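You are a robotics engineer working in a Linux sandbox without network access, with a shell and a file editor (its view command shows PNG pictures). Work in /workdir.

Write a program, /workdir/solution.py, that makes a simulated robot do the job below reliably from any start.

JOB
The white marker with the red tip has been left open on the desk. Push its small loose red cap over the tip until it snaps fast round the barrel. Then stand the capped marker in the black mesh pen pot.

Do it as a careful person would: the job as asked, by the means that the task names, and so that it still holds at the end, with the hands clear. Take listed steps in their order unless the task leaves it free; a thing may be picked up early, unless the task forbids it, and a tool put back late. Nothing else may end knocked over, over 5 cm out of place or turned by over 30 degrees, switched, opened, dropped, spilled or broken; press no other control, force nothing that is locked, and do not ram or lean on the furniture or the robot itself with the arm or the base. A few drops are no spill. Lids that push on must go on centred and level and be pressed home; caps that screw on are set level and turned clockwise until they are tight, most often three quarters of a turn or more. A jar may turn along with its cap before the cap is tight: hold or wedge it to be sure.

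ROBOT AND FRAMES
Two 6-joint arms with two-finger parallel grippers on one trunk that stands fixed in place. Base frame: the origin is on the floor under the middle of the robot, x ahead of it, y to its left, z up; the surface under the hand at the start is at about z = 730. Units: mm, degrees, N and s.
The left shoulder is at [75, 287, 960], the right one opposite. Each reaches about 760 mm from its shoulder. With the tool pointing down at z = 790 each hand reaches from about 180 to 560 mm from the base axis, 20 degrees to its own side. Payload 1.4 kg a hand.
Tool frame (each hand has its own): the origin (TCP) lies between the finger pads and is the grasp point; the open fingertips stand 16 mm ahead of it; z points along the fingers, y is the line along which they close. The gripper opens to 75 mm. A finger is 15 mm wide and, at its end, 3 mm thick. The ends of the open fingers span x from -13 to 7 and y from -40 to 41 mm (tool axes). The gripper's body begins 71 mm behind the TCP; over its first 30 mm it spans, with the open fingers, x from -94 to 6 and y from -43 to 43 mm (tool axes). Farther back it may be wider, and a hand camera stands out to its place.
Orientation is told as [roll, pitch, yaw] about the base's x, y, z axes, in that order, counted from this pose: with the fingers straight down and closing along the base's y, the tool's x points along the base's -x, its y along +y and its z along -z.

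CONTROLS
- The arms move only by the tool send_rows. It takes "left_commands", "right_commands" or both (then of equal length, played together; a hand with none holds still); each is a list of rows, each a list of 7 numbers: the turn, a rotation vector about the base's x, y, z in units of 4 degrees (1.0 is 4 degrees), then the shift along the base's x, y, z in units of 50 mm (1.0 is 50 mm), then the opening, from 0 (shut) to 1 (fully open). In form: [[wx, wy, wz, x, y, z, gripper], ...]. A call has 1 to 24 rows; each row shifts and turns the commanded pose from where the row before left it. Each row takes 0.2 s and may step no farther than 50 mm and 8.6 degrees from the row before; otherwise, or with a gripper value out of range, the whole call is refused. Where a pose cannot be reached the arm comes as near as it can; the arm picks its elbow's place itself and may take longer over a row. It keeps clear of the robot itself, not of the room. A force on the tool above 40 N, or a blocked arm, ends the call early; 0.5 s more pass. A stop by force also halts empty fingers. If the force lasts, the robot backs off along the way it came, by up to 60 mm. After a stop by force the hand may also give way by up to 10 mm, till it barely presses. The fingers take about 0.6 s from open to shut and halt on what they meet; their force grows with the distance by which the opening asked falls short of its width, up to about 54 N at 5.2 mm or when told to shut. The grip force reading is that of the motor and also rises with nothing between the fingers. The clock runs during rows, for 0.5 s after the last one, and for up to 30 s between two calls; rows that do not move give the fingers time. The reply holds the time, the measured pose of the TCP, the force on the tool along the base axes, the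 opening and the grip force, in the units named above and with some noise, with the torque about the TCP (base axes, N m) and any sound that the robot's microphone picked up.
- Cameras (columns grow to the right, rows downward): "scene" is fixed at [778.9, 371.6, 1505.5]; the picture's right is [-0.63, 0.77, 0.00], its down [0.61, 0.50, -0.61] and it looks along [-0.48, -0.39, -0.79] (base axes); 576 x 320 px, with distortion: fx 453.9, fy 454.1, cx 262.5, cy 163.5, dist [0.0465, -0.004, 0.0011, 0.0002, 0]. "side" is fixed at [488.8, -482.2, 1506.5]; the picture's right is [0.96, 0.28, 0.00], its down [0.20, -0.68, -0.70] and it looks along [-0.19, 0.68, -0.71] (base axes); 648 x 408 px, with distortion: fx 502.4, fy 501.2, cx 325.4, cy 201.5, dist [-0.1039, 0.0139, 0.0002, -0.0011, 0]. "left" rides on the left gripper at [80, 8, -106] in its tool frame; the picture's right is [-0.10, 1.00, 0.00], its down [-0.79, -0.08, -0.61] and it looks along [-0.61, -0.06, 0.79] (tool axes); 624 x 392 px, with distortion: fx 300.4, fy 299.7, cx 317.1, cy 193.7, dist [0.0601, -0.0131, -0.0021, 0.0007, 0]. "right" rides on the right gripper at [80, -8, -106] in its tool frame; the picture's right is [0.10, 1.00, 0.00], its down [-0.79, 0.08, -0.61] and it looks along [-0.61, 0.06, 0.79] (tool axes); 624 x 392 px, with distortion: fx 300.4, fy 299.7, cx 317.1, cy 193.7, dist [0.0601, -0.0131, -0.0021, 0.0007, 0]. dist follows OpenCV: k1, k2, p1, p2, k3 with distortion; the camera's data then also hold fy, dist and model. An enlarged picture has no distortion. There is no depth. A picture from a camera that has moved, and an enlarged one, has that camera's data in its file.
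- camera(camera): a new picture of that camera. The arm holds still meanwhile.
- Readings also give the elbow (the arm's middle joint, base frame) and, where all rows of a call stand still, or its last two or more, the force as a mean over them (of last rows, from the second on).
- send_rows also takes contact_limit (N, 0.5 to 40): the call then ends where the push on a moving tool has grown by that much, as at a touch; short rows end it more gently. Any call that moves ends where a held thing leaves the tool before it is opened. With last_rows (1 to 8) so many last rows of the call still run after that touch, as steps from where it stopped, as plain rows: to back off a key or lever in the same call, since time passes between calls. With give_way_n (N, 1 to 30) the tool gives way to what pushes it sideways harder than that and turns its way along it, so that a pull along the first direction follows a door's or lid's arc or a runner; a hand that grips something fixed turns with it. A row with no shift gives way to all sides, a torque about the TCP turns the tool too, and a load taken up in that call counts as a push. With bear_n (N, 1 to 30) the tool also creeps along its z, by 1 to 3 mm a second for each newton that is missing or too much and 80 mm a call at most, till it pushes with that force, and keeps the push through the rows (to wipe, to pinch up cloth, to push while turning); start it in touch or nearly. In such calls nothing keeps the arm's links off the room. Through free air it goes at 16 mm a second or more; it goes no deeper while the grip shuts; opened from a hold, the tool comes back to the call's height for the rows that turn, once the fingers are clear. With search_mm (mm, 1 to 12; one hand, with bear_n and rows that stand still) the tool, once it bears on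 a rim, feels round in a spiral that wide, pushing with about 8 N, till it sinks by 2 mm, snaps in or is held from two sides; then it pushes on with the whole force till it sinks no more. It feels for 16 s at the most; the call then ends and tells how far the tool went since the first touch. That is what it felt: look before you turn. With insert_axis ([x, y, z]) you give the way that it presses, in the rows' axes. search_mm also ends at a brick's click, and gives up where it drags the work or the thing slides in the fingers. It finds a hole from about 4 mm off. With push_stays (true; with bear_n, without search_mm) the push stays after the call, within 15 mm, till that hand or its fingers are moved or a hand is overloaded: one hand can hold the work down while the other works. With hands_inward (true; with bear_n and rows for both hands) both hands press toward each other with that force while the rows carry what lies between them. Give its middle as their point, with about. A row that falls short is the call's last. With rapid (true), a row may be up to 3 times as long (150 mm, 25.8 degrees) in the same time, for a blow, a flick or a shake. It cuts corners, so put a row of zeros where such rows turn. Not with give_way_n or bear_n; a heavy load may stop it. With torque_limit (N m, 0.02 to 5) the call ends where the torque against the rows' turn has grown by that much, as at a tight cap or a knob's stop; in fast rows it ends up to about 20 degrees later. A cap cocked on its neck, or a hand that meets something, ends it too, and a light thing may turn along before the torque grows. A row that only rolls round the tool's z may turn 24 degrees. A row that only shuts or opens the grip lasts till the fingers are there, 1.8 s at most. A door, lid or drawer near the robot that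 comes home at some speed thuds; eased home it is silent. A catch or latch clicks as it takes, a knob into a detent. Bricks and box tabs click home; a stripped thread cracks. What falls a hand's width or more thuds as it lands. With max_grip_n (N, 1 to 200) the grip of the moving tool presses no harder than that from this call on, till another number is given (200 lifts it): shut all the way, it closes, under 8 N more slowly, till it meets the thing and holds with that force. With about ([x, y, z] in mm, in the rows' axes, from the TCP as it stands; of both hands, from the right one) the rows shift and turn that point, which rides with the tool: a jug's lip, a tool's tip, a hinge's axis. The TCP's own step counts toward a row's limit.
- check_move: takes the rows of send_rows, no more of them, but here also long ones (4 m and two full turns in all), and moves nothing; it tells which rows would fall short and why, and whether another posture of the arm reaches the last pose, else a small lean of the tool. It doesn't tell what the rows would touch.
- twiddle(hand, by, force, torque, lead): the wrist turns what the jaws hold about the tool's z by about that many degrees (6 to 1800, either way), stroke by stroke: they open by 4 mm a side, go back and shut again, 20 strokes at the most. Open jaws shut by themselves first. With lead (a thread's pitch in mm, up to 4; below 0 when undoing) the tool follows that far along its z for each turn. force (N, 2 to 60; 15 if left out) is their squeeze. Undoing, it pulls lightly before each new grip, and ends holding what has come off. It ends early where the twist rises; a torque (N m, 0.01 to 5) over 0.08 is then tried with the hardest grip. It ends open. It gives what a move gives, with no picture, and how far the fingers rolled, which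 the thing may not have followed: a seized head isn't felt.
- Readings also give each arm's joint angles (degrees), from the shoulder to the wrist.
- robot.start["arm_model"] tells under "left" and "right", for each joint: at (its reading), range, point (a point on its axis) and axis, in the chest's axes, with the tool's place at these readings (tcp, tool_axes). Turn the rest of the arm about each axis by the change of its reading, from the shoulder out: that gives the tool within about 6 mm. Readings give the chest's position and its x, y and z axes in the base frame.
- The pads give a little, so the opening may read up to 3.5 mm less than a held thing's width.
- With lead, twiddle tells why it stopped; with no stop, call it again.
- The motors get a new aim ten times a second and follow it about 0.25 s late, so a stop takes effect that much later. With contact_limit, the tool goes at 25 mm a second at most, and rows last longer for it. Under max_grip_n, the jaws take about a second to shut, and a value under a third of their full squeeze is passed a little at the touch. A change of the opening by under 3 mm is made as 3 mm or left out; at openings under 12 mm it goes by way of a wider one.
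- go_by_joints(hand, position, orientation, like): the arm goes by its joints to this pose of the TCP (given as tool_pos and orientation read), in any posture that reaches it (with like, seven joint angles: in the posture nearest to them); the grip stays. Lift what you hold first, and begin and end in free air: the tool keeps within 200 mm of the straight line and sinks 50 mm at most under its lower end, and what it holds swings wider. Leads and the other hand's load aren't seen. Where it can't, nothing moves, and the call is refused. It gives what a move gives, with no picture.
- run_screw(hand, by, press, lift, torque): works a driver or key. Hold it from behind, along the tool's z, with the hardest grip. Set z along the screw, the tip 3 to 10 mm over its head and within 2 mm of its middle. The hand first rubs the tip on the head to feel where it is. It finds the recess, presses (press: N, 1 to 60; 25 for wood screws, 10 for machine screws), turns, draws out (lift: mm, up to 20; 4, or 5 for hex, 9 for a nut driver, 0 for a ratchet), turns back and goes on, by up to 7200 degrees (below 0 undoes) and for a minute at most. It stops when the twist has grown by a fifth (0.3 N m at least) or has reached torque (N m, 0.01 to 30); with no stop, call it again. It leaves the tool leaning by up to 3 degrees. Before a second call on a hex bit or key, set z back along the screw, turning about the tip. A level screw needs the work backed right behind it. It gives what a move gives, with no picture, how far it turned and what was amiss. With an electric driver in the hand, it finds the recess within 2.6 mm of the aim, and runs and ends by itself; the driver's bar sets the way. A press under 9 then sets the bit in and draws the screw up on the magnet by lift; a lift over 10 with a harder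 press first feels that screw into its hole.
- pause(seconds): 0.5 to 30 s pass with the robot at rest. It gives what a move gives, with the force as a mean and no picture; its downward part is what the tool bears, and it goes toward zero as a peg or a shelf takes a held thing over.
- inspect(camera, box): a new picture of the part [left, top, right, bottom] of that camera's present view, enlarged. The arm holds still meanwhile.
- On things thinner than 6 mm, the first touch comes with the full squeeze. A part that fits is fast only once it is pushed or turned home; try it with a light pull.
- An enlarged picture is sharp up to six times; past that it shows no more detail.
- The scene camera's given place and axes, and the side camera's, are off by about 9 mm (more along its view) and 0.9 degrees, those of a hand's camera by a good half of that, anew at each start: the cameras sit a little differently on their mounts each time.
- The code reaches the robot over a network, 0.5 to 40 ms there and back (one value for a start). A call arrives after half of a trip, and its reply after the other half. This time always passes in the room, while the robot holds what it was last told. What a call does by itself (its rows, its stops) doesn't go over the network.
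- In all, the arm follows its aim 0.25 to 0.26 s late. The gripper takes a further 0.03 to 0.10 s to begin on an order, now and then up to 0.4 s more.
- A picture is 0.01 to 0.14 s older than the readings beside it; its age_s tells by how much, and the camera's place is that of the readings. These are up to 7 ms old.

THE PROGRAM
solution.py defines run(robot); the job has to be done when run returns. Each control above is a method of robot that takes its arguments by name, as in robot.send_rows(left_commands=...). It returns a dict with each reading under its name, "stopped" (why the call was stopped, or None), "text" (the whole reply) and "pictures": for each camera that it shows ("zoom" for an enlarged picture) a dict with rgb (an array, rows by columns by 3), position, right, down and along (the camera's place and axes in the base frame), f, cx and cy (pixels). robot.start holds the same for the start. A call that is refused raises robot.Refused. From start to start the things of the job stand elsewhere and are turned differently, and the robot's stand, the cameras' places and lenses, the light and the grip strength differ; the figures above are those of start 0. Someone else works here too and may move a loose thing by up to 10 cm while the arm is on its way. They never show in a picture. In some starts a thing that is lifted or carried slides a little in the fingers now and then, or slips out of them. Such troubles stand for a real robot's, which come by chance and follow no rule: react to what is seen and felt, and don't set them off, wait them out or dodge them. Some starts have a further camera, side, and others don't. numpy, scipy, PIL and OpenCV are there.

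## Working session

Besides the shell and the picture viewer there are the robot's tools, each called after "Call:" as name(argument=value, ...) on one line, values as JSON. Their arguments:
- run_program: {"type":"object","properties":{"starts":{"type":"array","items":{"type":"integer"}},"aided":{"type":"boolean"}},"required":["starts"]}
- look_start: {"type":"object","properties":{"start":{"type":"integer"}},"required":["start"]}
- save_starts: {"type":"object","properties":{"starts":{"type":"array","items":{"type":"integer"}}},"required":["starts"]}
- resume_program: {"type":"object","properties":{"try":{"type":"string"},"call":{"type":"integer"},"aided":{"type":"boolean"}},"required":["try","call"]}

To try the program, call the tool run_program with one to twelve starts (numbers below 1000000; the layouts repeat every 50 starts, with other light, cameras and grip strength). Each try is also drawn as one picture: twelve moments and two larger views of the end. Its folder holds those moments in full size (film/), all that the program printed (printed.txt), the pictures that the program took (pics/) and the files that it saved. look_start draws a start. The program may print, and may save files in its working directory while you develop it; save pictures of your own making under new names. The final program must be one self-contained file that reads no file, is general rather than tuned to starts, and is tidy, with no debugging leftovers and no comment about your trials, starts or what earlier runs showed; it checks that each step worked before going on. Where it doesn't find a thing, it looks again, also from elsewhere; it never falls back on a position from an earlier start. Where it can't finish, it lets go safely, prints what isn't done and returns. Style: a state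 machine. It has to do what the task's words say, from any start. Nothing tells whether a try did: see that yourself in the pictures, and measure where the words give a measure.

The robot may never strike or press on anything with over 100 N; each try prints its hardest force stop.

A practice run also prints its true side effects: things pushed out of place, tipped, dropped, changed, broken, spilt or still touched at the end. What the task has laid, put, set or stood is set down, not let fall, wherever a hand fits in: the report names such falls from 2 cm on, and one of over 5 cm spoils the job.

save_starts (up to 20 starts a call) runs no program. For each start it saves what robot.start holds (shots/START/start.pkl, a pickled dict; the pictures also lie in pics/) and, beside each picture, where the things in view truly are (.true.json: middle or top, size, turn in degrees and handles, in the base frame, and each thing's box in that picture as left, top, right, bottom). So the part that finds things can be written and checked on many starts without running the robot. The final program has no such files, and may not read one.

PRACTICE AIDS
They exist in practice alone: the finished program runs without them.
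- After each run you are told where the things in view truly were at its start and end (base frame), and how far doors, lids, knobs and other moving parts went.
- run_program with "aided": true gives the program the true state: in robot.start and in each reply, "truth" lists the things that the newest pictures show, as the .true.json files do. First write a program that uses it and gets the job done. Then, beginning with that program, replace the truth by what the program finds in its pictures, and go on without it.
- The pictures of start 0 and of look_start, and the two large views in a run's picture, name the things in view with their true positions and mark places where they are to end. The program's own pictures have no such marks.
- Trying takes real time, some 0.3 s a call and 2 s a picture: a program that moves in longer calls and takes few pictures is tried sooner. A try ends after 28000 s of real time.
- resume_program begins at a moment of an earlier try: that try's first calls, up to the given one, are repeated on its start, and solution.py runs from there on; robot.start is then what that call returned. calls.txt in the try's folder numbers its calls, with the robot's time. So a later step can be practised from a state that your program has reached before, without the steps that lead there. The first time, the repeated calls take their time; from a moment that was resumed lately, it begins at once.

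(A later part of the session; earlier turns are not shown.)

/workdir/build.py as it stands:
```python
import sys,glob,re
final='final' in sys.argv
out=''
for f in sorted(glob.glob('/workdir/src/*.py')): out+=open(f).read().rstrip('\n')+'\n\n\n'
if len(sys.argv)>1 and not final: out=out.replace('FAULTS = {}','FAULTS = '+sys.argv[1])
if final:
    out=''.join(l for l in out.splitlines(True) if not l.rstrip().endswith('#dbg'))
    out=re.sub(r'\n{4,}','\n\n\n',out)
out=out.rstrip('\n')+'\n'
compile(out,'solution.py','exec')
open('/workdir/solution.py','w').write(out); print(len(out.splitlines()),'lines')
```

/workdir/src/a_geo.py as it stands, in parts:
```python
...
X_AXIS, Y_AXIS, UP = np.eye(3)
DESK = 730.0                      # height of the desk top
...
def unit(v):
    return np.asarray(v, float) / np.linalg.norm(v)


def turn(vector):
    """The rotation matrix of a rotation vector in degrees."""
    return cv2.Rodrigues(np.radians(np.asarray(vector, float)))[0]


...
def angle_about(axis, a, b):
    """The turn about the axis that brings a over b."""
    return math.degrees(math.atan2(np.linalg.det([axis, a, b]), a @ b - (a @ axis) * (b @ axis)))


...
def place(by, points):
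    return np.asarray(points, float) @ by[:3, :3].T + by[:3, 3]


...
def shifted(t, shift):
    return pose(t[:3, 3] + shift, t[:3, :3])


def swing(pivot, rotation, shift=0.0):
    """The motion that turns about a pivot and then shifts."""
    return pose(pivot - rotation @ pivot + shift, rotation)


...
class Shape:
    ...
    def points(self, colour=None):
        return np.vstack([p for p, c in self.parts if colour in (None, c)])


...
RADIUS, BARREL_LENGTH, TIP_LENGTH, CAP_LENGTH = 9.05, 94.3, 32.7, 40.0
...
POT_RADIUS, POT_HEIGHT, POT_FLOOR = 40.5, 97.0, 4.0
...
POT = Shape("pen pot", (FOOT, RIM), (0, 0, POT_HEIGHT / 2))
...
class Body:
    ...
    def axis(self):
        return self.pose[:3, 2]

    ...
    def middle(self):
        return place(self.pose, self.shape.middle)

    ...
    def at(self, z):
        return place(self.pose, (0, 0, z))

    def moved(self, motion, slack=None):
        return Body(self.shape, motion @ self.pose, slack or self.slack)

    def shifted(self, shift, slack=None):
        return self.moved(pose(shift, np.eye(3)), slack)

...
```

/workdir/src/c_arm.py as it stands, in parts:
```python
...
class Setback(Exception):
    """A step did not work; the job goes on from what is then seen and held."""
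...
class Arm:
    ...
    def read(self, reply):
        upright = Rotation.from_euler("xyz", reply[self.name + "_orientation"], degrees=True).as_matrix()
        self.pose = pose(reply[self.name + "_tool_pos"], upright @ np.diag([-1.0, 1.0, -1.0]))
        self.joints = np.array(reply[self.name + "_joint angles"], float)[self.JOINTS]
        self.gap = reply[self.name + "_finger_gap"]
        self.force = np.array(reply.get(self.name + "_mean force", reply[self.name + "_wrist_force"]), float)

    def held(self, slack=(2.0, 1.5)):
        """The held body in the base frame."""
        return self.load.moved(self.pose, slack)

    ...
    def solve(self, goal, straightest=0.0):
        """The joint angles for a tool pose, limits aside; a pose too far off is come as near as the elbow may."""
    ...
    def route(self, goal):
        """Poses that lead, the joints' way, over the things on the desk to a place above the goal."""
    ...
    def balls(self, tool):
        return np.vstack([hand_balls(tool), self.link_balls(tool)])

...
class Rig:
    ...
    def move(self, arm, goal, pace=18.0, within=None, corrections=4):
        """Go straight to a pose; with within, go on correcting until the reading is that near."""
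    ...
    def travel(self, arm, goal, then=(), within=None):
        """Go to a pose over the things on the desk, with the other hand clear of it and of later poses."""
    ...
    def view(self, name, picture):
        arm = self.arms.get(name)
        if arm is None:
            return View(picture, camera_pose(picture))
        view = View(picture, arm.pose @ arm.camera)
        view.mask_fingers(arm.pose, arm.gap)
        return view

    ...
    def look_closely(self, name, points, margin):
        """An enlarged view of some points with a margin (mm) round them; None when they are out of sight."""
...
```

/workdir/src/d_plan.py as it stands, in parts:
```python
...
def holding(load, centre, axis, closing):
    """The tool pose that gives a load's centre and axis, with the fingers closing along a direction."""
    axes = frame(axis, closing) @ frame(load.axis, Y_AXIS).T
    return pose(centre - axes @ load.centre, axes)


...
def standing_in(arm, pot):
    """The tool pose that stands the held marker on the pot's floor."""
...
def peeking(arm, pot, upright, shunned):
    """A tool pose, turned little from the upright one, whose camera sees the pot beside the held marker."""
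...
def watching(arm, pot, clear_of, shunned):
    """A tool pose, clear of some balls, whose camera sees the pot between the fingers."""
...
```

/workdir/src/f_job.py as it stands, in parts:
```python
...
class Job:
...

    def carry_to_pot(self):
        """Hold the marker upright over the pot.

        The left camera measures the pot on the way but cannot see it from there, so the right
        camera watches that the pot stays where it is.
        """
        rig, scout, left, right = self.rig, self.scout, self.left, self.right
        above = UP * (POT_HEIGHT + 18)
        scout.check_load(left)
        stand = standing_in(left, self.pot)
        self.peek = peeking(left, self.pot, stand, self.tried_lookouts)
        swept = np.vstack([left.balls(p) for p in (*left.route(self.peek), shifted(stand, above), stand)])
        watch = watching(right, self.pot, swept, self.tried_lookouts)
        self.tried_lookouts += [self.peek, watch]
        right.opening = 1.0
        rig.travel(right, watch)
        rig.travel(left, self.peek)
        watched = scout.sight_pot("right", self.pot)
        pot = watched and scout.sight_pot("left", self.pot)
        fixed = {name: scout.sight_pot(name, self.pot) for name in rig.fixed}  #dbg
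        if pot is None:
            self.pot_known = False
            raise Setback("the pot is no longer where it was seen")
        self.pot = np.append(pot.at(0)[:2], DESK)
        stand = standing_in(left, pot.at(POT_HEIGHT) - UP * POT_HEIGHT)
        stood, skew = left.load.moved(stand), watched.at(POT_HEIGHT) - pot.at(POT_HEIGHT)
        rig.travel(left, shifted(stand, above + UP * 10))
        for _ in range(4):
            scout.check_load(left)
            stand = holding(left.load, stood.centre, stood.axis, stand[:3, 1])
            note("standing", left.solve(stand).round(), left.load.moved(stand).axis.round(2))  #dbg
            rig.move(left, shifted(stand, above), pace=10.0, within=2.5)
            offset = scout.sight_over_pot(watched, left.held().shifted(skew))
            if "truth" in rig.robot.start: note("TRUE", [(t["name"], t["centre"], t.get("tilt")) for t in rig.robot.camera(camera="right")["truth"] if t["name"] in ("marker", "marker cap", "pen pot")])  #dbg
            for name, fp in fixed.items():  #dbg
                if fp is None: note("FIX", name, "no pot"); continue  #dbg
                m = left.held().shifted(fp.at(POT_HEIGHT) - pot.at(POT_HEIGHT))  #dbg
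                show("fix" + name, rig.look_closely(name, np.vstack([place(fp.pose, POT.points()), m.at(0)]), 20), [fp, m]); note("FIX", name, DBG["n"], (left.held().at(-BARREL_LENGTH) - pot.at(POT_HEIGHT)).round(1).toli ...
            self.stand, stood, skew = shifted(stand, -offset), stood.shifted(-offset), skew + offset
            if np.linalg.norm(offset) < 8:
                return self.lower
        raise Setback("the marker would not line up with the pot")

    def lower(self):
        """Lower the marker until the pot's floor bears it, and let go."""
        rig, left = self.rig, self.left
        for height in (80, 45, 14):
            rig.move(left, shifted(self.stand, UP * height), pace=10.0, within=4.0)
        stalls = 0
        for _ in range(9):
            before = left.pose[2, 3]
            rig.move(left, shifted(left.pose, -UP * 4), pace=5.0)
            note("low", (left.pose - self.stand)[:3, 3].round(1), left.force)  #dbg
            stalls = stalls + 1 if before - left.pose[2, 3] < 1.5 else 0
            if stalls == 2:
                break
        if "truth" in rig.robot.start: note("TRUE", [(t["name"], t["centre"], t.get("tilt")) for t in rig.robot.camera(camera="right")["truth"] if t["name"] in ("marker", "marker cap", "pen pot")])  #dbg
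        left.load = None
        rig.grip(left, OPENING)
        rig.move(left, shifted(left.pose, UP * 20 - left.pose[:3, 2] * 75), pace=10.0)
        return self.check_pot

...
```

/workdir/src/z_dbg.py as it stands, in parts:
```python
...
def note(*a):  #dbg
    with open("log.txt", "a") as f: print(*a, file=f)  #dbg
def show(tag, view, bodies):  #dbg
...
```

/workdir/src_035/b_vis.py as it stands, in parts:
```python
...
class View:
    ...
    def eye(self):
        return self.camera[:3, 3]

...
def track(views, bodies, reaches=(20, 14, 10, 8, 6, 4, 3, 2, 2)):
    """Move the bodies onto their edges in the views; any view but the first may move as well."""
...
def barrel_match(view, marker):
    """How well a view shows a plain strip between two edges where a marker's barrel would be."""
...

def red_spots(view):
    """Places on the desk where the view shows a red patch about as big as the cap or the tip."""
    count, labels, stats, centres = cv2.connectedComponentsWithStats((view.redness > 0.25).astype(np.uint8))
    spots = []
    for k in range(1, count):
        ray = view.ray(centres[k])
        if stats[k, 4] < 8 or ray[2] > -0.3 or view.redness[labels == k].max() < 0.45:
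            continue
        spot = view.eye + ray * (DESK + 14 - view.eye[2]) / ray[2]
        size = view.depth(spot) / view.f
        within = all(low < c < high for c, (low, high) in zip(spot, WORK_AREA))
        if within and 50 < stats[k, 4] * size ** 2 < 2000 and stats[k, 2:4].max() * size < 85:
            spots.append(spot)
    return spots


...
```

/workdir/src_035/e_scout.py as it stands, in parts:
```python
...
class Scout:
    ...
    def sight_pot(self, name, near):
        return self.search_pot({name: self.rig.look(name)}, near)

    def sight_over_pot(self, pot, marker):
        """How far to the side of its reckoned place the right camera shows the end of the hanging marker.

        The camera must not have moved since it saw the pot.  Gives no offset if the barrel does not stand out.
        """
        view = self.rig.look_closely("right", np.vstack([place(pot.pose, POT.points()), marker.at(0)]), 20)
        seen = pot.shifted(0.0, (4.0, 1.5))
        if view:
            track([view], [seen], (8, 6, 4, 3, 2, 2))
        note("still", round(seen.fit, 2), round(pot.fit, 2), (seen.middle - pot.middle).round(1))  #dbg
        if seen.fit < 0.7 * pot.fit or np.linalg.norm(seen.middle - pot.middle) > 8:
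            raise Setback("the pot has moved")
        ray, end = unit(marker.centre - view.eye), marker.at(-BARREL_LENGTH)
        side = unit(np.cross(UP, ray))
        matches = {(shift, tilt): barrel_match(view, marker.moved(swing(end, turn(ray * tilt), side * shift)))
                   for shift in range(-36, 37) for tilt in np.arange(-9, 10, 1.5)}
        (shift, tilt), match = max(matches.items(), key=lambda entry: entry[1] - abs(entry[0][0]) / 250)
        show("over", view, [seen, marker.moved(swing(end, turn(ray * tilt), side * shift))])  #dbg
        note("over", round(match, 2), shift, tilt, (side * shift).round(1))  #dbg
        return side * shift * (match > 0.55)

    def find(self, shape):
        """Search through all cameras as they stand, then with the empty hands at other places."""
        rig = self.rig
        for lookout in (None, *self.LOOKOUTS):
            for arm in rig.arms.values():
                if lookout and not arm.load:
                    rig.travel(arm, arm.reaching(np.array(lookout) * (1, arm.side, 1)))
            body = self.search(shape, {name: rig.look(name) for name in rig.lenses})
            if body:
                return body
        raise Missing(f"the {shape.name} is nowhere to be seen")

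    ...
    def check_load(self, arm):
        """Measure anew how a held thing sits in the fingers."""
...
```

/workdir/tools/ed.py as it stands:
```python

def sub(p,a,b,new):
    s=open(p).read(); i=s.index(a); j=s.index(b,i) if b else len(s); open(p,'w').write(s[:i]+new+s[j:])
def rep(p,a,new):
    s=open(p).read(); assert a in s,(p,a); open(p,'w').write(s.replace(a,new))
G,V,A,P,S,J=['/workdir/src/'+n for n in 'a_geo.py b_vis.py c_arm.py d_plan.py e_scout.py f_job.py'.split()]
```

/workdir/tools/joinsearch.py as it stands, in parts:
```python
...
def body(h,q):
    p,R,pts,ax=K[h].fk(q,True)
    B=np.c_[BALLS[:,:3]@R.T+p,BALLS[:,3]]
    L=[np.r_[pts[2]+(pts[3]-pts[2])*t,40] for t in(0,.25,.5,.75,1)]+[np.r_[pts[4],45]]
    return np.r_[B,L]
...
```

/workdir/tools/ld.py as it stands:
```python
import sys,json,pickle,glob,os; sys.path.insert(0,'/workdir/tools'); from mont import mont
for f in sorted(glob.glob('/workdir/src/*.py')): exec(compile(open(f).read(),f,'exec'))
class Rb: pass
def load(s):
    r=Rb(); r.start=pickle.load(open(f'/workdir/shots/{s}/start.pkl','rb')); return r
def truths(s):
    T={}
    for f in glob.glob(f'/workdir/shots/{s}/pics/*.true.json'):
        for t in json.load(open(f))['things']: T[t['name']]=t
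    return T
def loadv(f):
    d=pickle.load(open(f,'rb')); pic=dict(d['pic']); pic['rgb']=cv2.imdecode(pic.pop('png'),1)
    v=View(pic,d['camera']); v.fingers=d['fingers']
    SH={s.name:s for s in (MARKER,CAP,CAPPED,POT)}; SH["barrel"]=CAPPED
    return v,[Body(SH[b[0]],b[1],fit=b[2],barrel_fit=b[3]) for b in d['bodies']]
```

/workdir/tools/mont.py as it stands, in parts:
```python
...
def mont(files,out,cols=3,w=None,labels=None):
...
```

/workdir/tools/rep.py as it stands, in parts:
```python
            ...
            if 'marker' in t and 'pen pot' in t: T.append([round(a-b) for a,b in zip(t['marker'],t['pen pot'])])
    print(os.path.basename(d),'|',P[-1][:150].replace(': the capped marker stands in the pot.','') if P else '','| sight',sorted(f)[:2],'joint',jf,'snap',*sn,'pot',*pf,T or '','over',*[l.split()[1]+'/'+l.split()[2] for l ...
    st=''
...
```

```bash
cd /workdir && cat > tools/t34.py <<'E'
exec(open('/workdir/tools/ld.py').read())
files=[]
for d in sorted(sum([glob.glob(f'/workdir/runs/{r}_start*') for r in sys.argv[1:]],[])):
    T=None
    for l in open(d+'/log.txt'):
        if l.startswith('TRUE'): T={n:np.array(c) for n,c,_ in eval(l[5:])}
        if l.startswith('FIX'):
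            w=l.split()
            if w[2]=='no': print(d[-3:],w[1],'no pot'); continue
            f=glob.glob(f'{d}/v{int(w[2]):03d}_fix*.pkl')
            if not f or len(T)<3: print('none'); continue
            view,(pot,marker)=loadv(f[0]); files.append(f[0][:-3]+'jpg')
            ray, end = unit(marker.centre - view.eye), marker.at(-BARREL_LENGTH)
            side = unit(np.cross(UP, ray))
            true_end=T['marker']-unit(T['marker cap']-T['marker'])*63.5-T['pen pot']
            want=(true_end-(end-pot.at(POT_HEIGHT)))@side
            m = {(shift, tilt): barrel_match(view, marker.moved(swing(end, turn(ray * tilt), side * shift))) for shift in range(-36, 37) for tilt in np.arange(-9, 10, 1.5)}
            (shift, tilt), match = max(m.items(), key=lambda e: e[1] - abs(e[0][0]) / 250)
            other=max(v for k,v in m.items() if abs(k[0]-shift)>8)
            print(d[-3:],w[1],'az',round(angle_about(UP,X_AXIS,ray)),'el',round(math.degrees(math.asin(ray[2]))),'pot %.2f'%pot.fit,'want %.0f got %d tilt %.0f match %.2f other %.2f'%(want,shift,tilt,match,other))
mont('/workdir/viz/m.png',5,320,files[:20])
E
cat tools/mont.py | head -12; python3 tools/t34.py 038
```

```text
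import sys,cv2,numpy as np
def mont(files,out,cols=3,w=None,labels=None):
    ims=[cv2.imread(f) if isinstance(f,str) else f for f in files]
    w=w or max(i.shape[1] for i in ims)
    ims=[cv2.resize(i,(w,int(i.shape[0]*w/i.shape[1])),interpolation=cv2.INTER_AREA if i.shape[1]>w else cv2.INTER_CUBIC) for i in ims]
    h=max(i.shape[0] for i in ims)
    rows=(len(ims)+cols-1)//cols
    M=np.zeros((rows*h,cols*w,3),np.uint8)
    for k,i in enumerate(ims):
        i=i.copy()
        lab=labels[k] if labels else (files[k][-28:] if isinstance(files[k],str) else str(k))
        cv2.putText(i,lab,(3,14),0,0.45,(0,255,255),1)
127 scene az 136 el -37 pot 0.73 want 11 got 14 tilt 0 match 0.84 other 0.24
127 side az -48 el -37 pot 0.88 want -12 got -13 tilt -2 match 0.71 other 0.44
128 scene no pot
128 side az 130 el -42 pot 0.84 want 1 got 2 tilt -2 match 0.85 other 0.31
129 scene az 152 el -50 pot 0.74 want -0 got 0 tilt 0 match 0.89 other 0.29
129 side az 84 el -45 pot 0.84 want 1 got -1 tilt 2 match 0.72 other 0.47
130 scene az 171 el -55 pot 0.84 want -3 got -1 tilt 6 match 0.91 other 0.46
130 side az 119 el -53 pot 0.80 want 6 got 7 tilt -2 match 0.79 other 0.28
130 scene az 171 el -56 pot 0.84 want -2 got -1 tilt 6 match 0.94 other 0.46
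130 side az 119 el -54 pot 0.80 want 5 got 6 tilt -3 match 0.90 other 0.27
131 scene az 98 el -40 pot 0.74 want 1 got 3 tilt -4 match 0.99 other 0.44
131 side az -104 el -55 pot 0.78 want -4 got -4 tilt 4 match 0.86 other 0.34
132 scene az 85 el -34 pot 0.70 want 12 got 9 tilt -4 match 1.00 other 0.42
132 side az 174 el -56 pot 0.74 want 0 got -1 tilt 0 match 0.99 other 0.30
132 scene az 84 el -34 pot 0.70 want 12 got 9 tilt -4 match 1.00 other 0.38
132 side az 174 el -57 pot 0.74 want 1 got 0 tilt 0 match 0.96 other 0.39
133 scene az 96 el -37 pot 0.80 want 2 got 0 tilt 0 match 0.71 other 0.43
133 side az -117 el -60 pot 0.76 want -4 got -4 tilt -3 match 0.91 other 0.39
134 scene az 83 el -48 pot 0.60 want -0 got 0 tilt -2 match 0.93 other 0.29
134 side az -160 el -69 pot 0.72 want 5 got 4 tilt 6 match 0.78 other 0.56[ WARN:0@5.297] global loadsave.cpp:275 findDecoder imread_('w'): can't open/read file: check file path/integrity
[ WARN:0@5.297] global loadsave.cpp:275 findDecoder imread_('o'): can't open/read file: check file path/integrity
[ WARN:0@5.297] global loadsave.cpp:275 findDecoder imread_('r'): can't open/read file: check file path/integrity
[ WARN:0@5.297] global loadsave.cpp:275 findDecoder imread_('k'): can't open/read file: check file path/integrity
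[ WARN:0@5.297] global loadsave.cpp:275 findDecoder imread_('d'): can't open/read file: check file path/integrity
[ WARN:0@5.297] global loadsave.cpp:275 findDecoder imread_('i'): can't open/read file: check file path/integrity
[ WARN:0@5.297] global loadsave.cpp:275 findDecoder imread_('r'): can't open/read file: check file path/integrity
[ WARN:0@5.297] global loadsave.cpp:275 findDecoder imread_('v'): can't open/read file: check file path/integrity
[ WARN:0@5.297] global loadsave.cpp:275 findDecoder imread_('i'): can't open/read file: check file path/integrity
[ WARN:0@5.297] global loadsave.cpp:275 findDecoder imread_('z'): can't open/read file: check file path/integrity
[ WARN:0@5.297] global loadsave.cpp:275 findDecoder imread_('m'): can't open/read file: check file path/integrity
[ WARN:0@5.297] global loadsave.cpp:275 findDecoder imread_('p'): can't open/read file: check file path/integrity
[ WARN:0@5.297] global loadsave.cpp:275 findDecoder imread_('n'): can't open/read file: check file path/integrity
[ WARN:0@5.297] global loadsave.cpp:275 findDecoder imread_('g'): can't open/read file: check file path/integrity
Traceback (most recent call last):
  File "/workdir/tools/t34.py", line 21, in <module>
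    mont('/workdir/viz/m.png',5,320,files[:20])
    ~~~~^^^^^^^^^^^^^^^^^^^^^^^^^^^^^^^^^^^^^^^
  File "/workdir/tools/mont.py", line 5, in mont
    ims=[cv2.resize(i,(w,int(i.shape[0]*w/i.shape[1])),interpolation=cv2.INTER_AREA if i.shape[1]>w else cv2.INTER_CUBIC) for i in ims]
                             ^^^^^^^
AttributeError: 'NoneType' object has no attribute 'shape'
```

```bash
cd /workdir && python3 - <<'E'
exec(open('tools/ed.py').read())
rep(V,'''def red_spots(view):''','''def barrel_offset(view, marker):
    """How far to the side a view shows the end of an upright marker, as (match, direction, distance)."""
    ray, end = unit(marker.centre - view.eye), marker.at(-BARREL_LENGTH)
    side = unit(np.cross(UP, ray))
    found = [(barrel_match(view, marker.moved(swing(end, turn(ray * tilt), side * shift))), side, shift)
             for shift in range(-36, 37) for tilt in np.arange(-9, 10, 1.5)]
    return max(found, key=lambda entry: entry[0] - abs(entry[2]) / 250)


def has_stayed(view, body):
    """Whether a view shows a body just where the same camera showed it before."""
    seen = body.shifted(0.0, (4.0, 1.5))
    track([view], [seen], (8, 6, 4, 3, 2, 2))
    note("still", round(seen.fit, 2), round(body.fit, 2), (seen.middle - body.middle).round(1))  #dbg
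    return seen.fit > 0.7 * body.fit and np.linalg.norm(seen.middle - body.middle) < 8


def red_spots(view):''')
sub(S,'    def sight_over_pot(','    def find(self','''    def sight_over_pot(self, pots, marker):
        """How far the end of the hanging marker is from its reckoned place over the pot.

        pots tells how cameras that have not moved since saw the pot; the marker is given from the pot's mouth.
        """
        normal, pull = 0.05 * np.eye(3), np.zeros(3)
        for name, pot in pots.items():
            hanging = marker.shifted(pot.at(POT_HEIGHT))
            view = self.rig.look_closely(name, np.vstack([place(pot.pose, POT.points()), hanging.at(0)]), 20)
            if name == "right" and not (view and has_stayed(view, pot)):
                raise Setback("the pot has moved")
            if view:
                match, side, shift = barrel_offset(view, hanging)
                show("over", view, [pot, hanging.shifted(side * shift)])  #dbg
                note("over", round(match, 2), shift, name, side.round(2))  #dbg
                if match > 0.62:
                    normal, pull = normal + np.outer(side, side), pull + side * shift
        return np.linalg.solve(normal, pull)

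''')
sub(J,'    def carry_to_pot(self):','    def lower(self):','''    def carry_to_pot(self):
        """Hold the marker upright over the pot.

        The left camera measures the pot on the way but cannot see it from there, so the other
        cameras watch that the pot stays where it is and that the marker hangs over its middle.
        """
        rig, scout, left, right = self.rig, self.scout, self.left, self.right
        above = UP * (POT_HEIGHT + 18)
        scout.check_load(left)
        stand = standing_in(left, self.pot)
        self.peek = peeking(left, self.pot, stand, self.tried_lookouts)
        swept = np.vstack([left.balls(p) for p in (*left.route(self.peek), shifted(stand, above), stand)])
        watch = watching(right, self.pot, swept, self.tried_lookouts)
        self.tried_lookouts += [self.peek, watch]
        right.opening = 1.0
        rig.travel(right, watch)
        rig.travel(left, self.peek)
        pots = {name: pot for name in ("right", "left", *rig.fixed) if (pot := scout.sight_pot(name, self.pot))}
        if "right" not in pots or "left" not in pots:
            self.pot_known = False
            raise Setback("the pot is no longer where it was seen")
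        mouth = pots.pop("left").at(POT_HEIGHT)
        self.pot = np.append(mouth[:2], DESK)
        stand = standing_in(left, mouth - UP * POT_HEIGHT)
        stood = left.load.moved(stand)
        rig.travel(left, shifted(stand, above + UP * 10))
        for _ in range(4):
            scout.check_load(left)
            stand = holding(left.load, stood.centre, stood.axis, stand[:3, 1])
            note("standing", left.solve(stand).round(), left.load.moved(stand).axis.round(2))  #dbg
            rig.move(left, shifted(stand, above), pace=10.0, within=2.5)
            offset = scout.sight_over_pot(pots, left.held().shifted(-mouth))
            note("offset", offset.round(1))  #dbg
            if "truth" in rig.robot.start: note("TRUE", [(t["name"], t["centre"], t.get("tilt")) for t in rig.robot.camera(camera="right")["truth"] if t["name"] in ("marker", "marker cap", "pen pot")])  #dbg
            self.stand, stood, mouth = shifted(stand, -offset), stood.shifted(-offset), mouth - offset
            if np.linalg.norm(offset) < 8:
                return self.lower
        raise Setback("the marker would not line up with the pot")

''')
E
python3 --version; python3 build.py
sed -i "s/l.split()\[1\]+'\/'+l.split()\[2\] for l in L if l.startswith('over')/l.split()[3][:2]+l.split()[1]+'\/'+l.split()[2] for l in L if l.startswith('over')/; s/ and l!=\"TEXT \['heard: snap'\]\")/ and l!=\"TEXT ['heard: snap']\" and 'stops so far' not in l)/" tools/rep.py; grep -c "stops so far" tools/rep.py
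```

```text
Python 3.13.15
1741 lines
1
```

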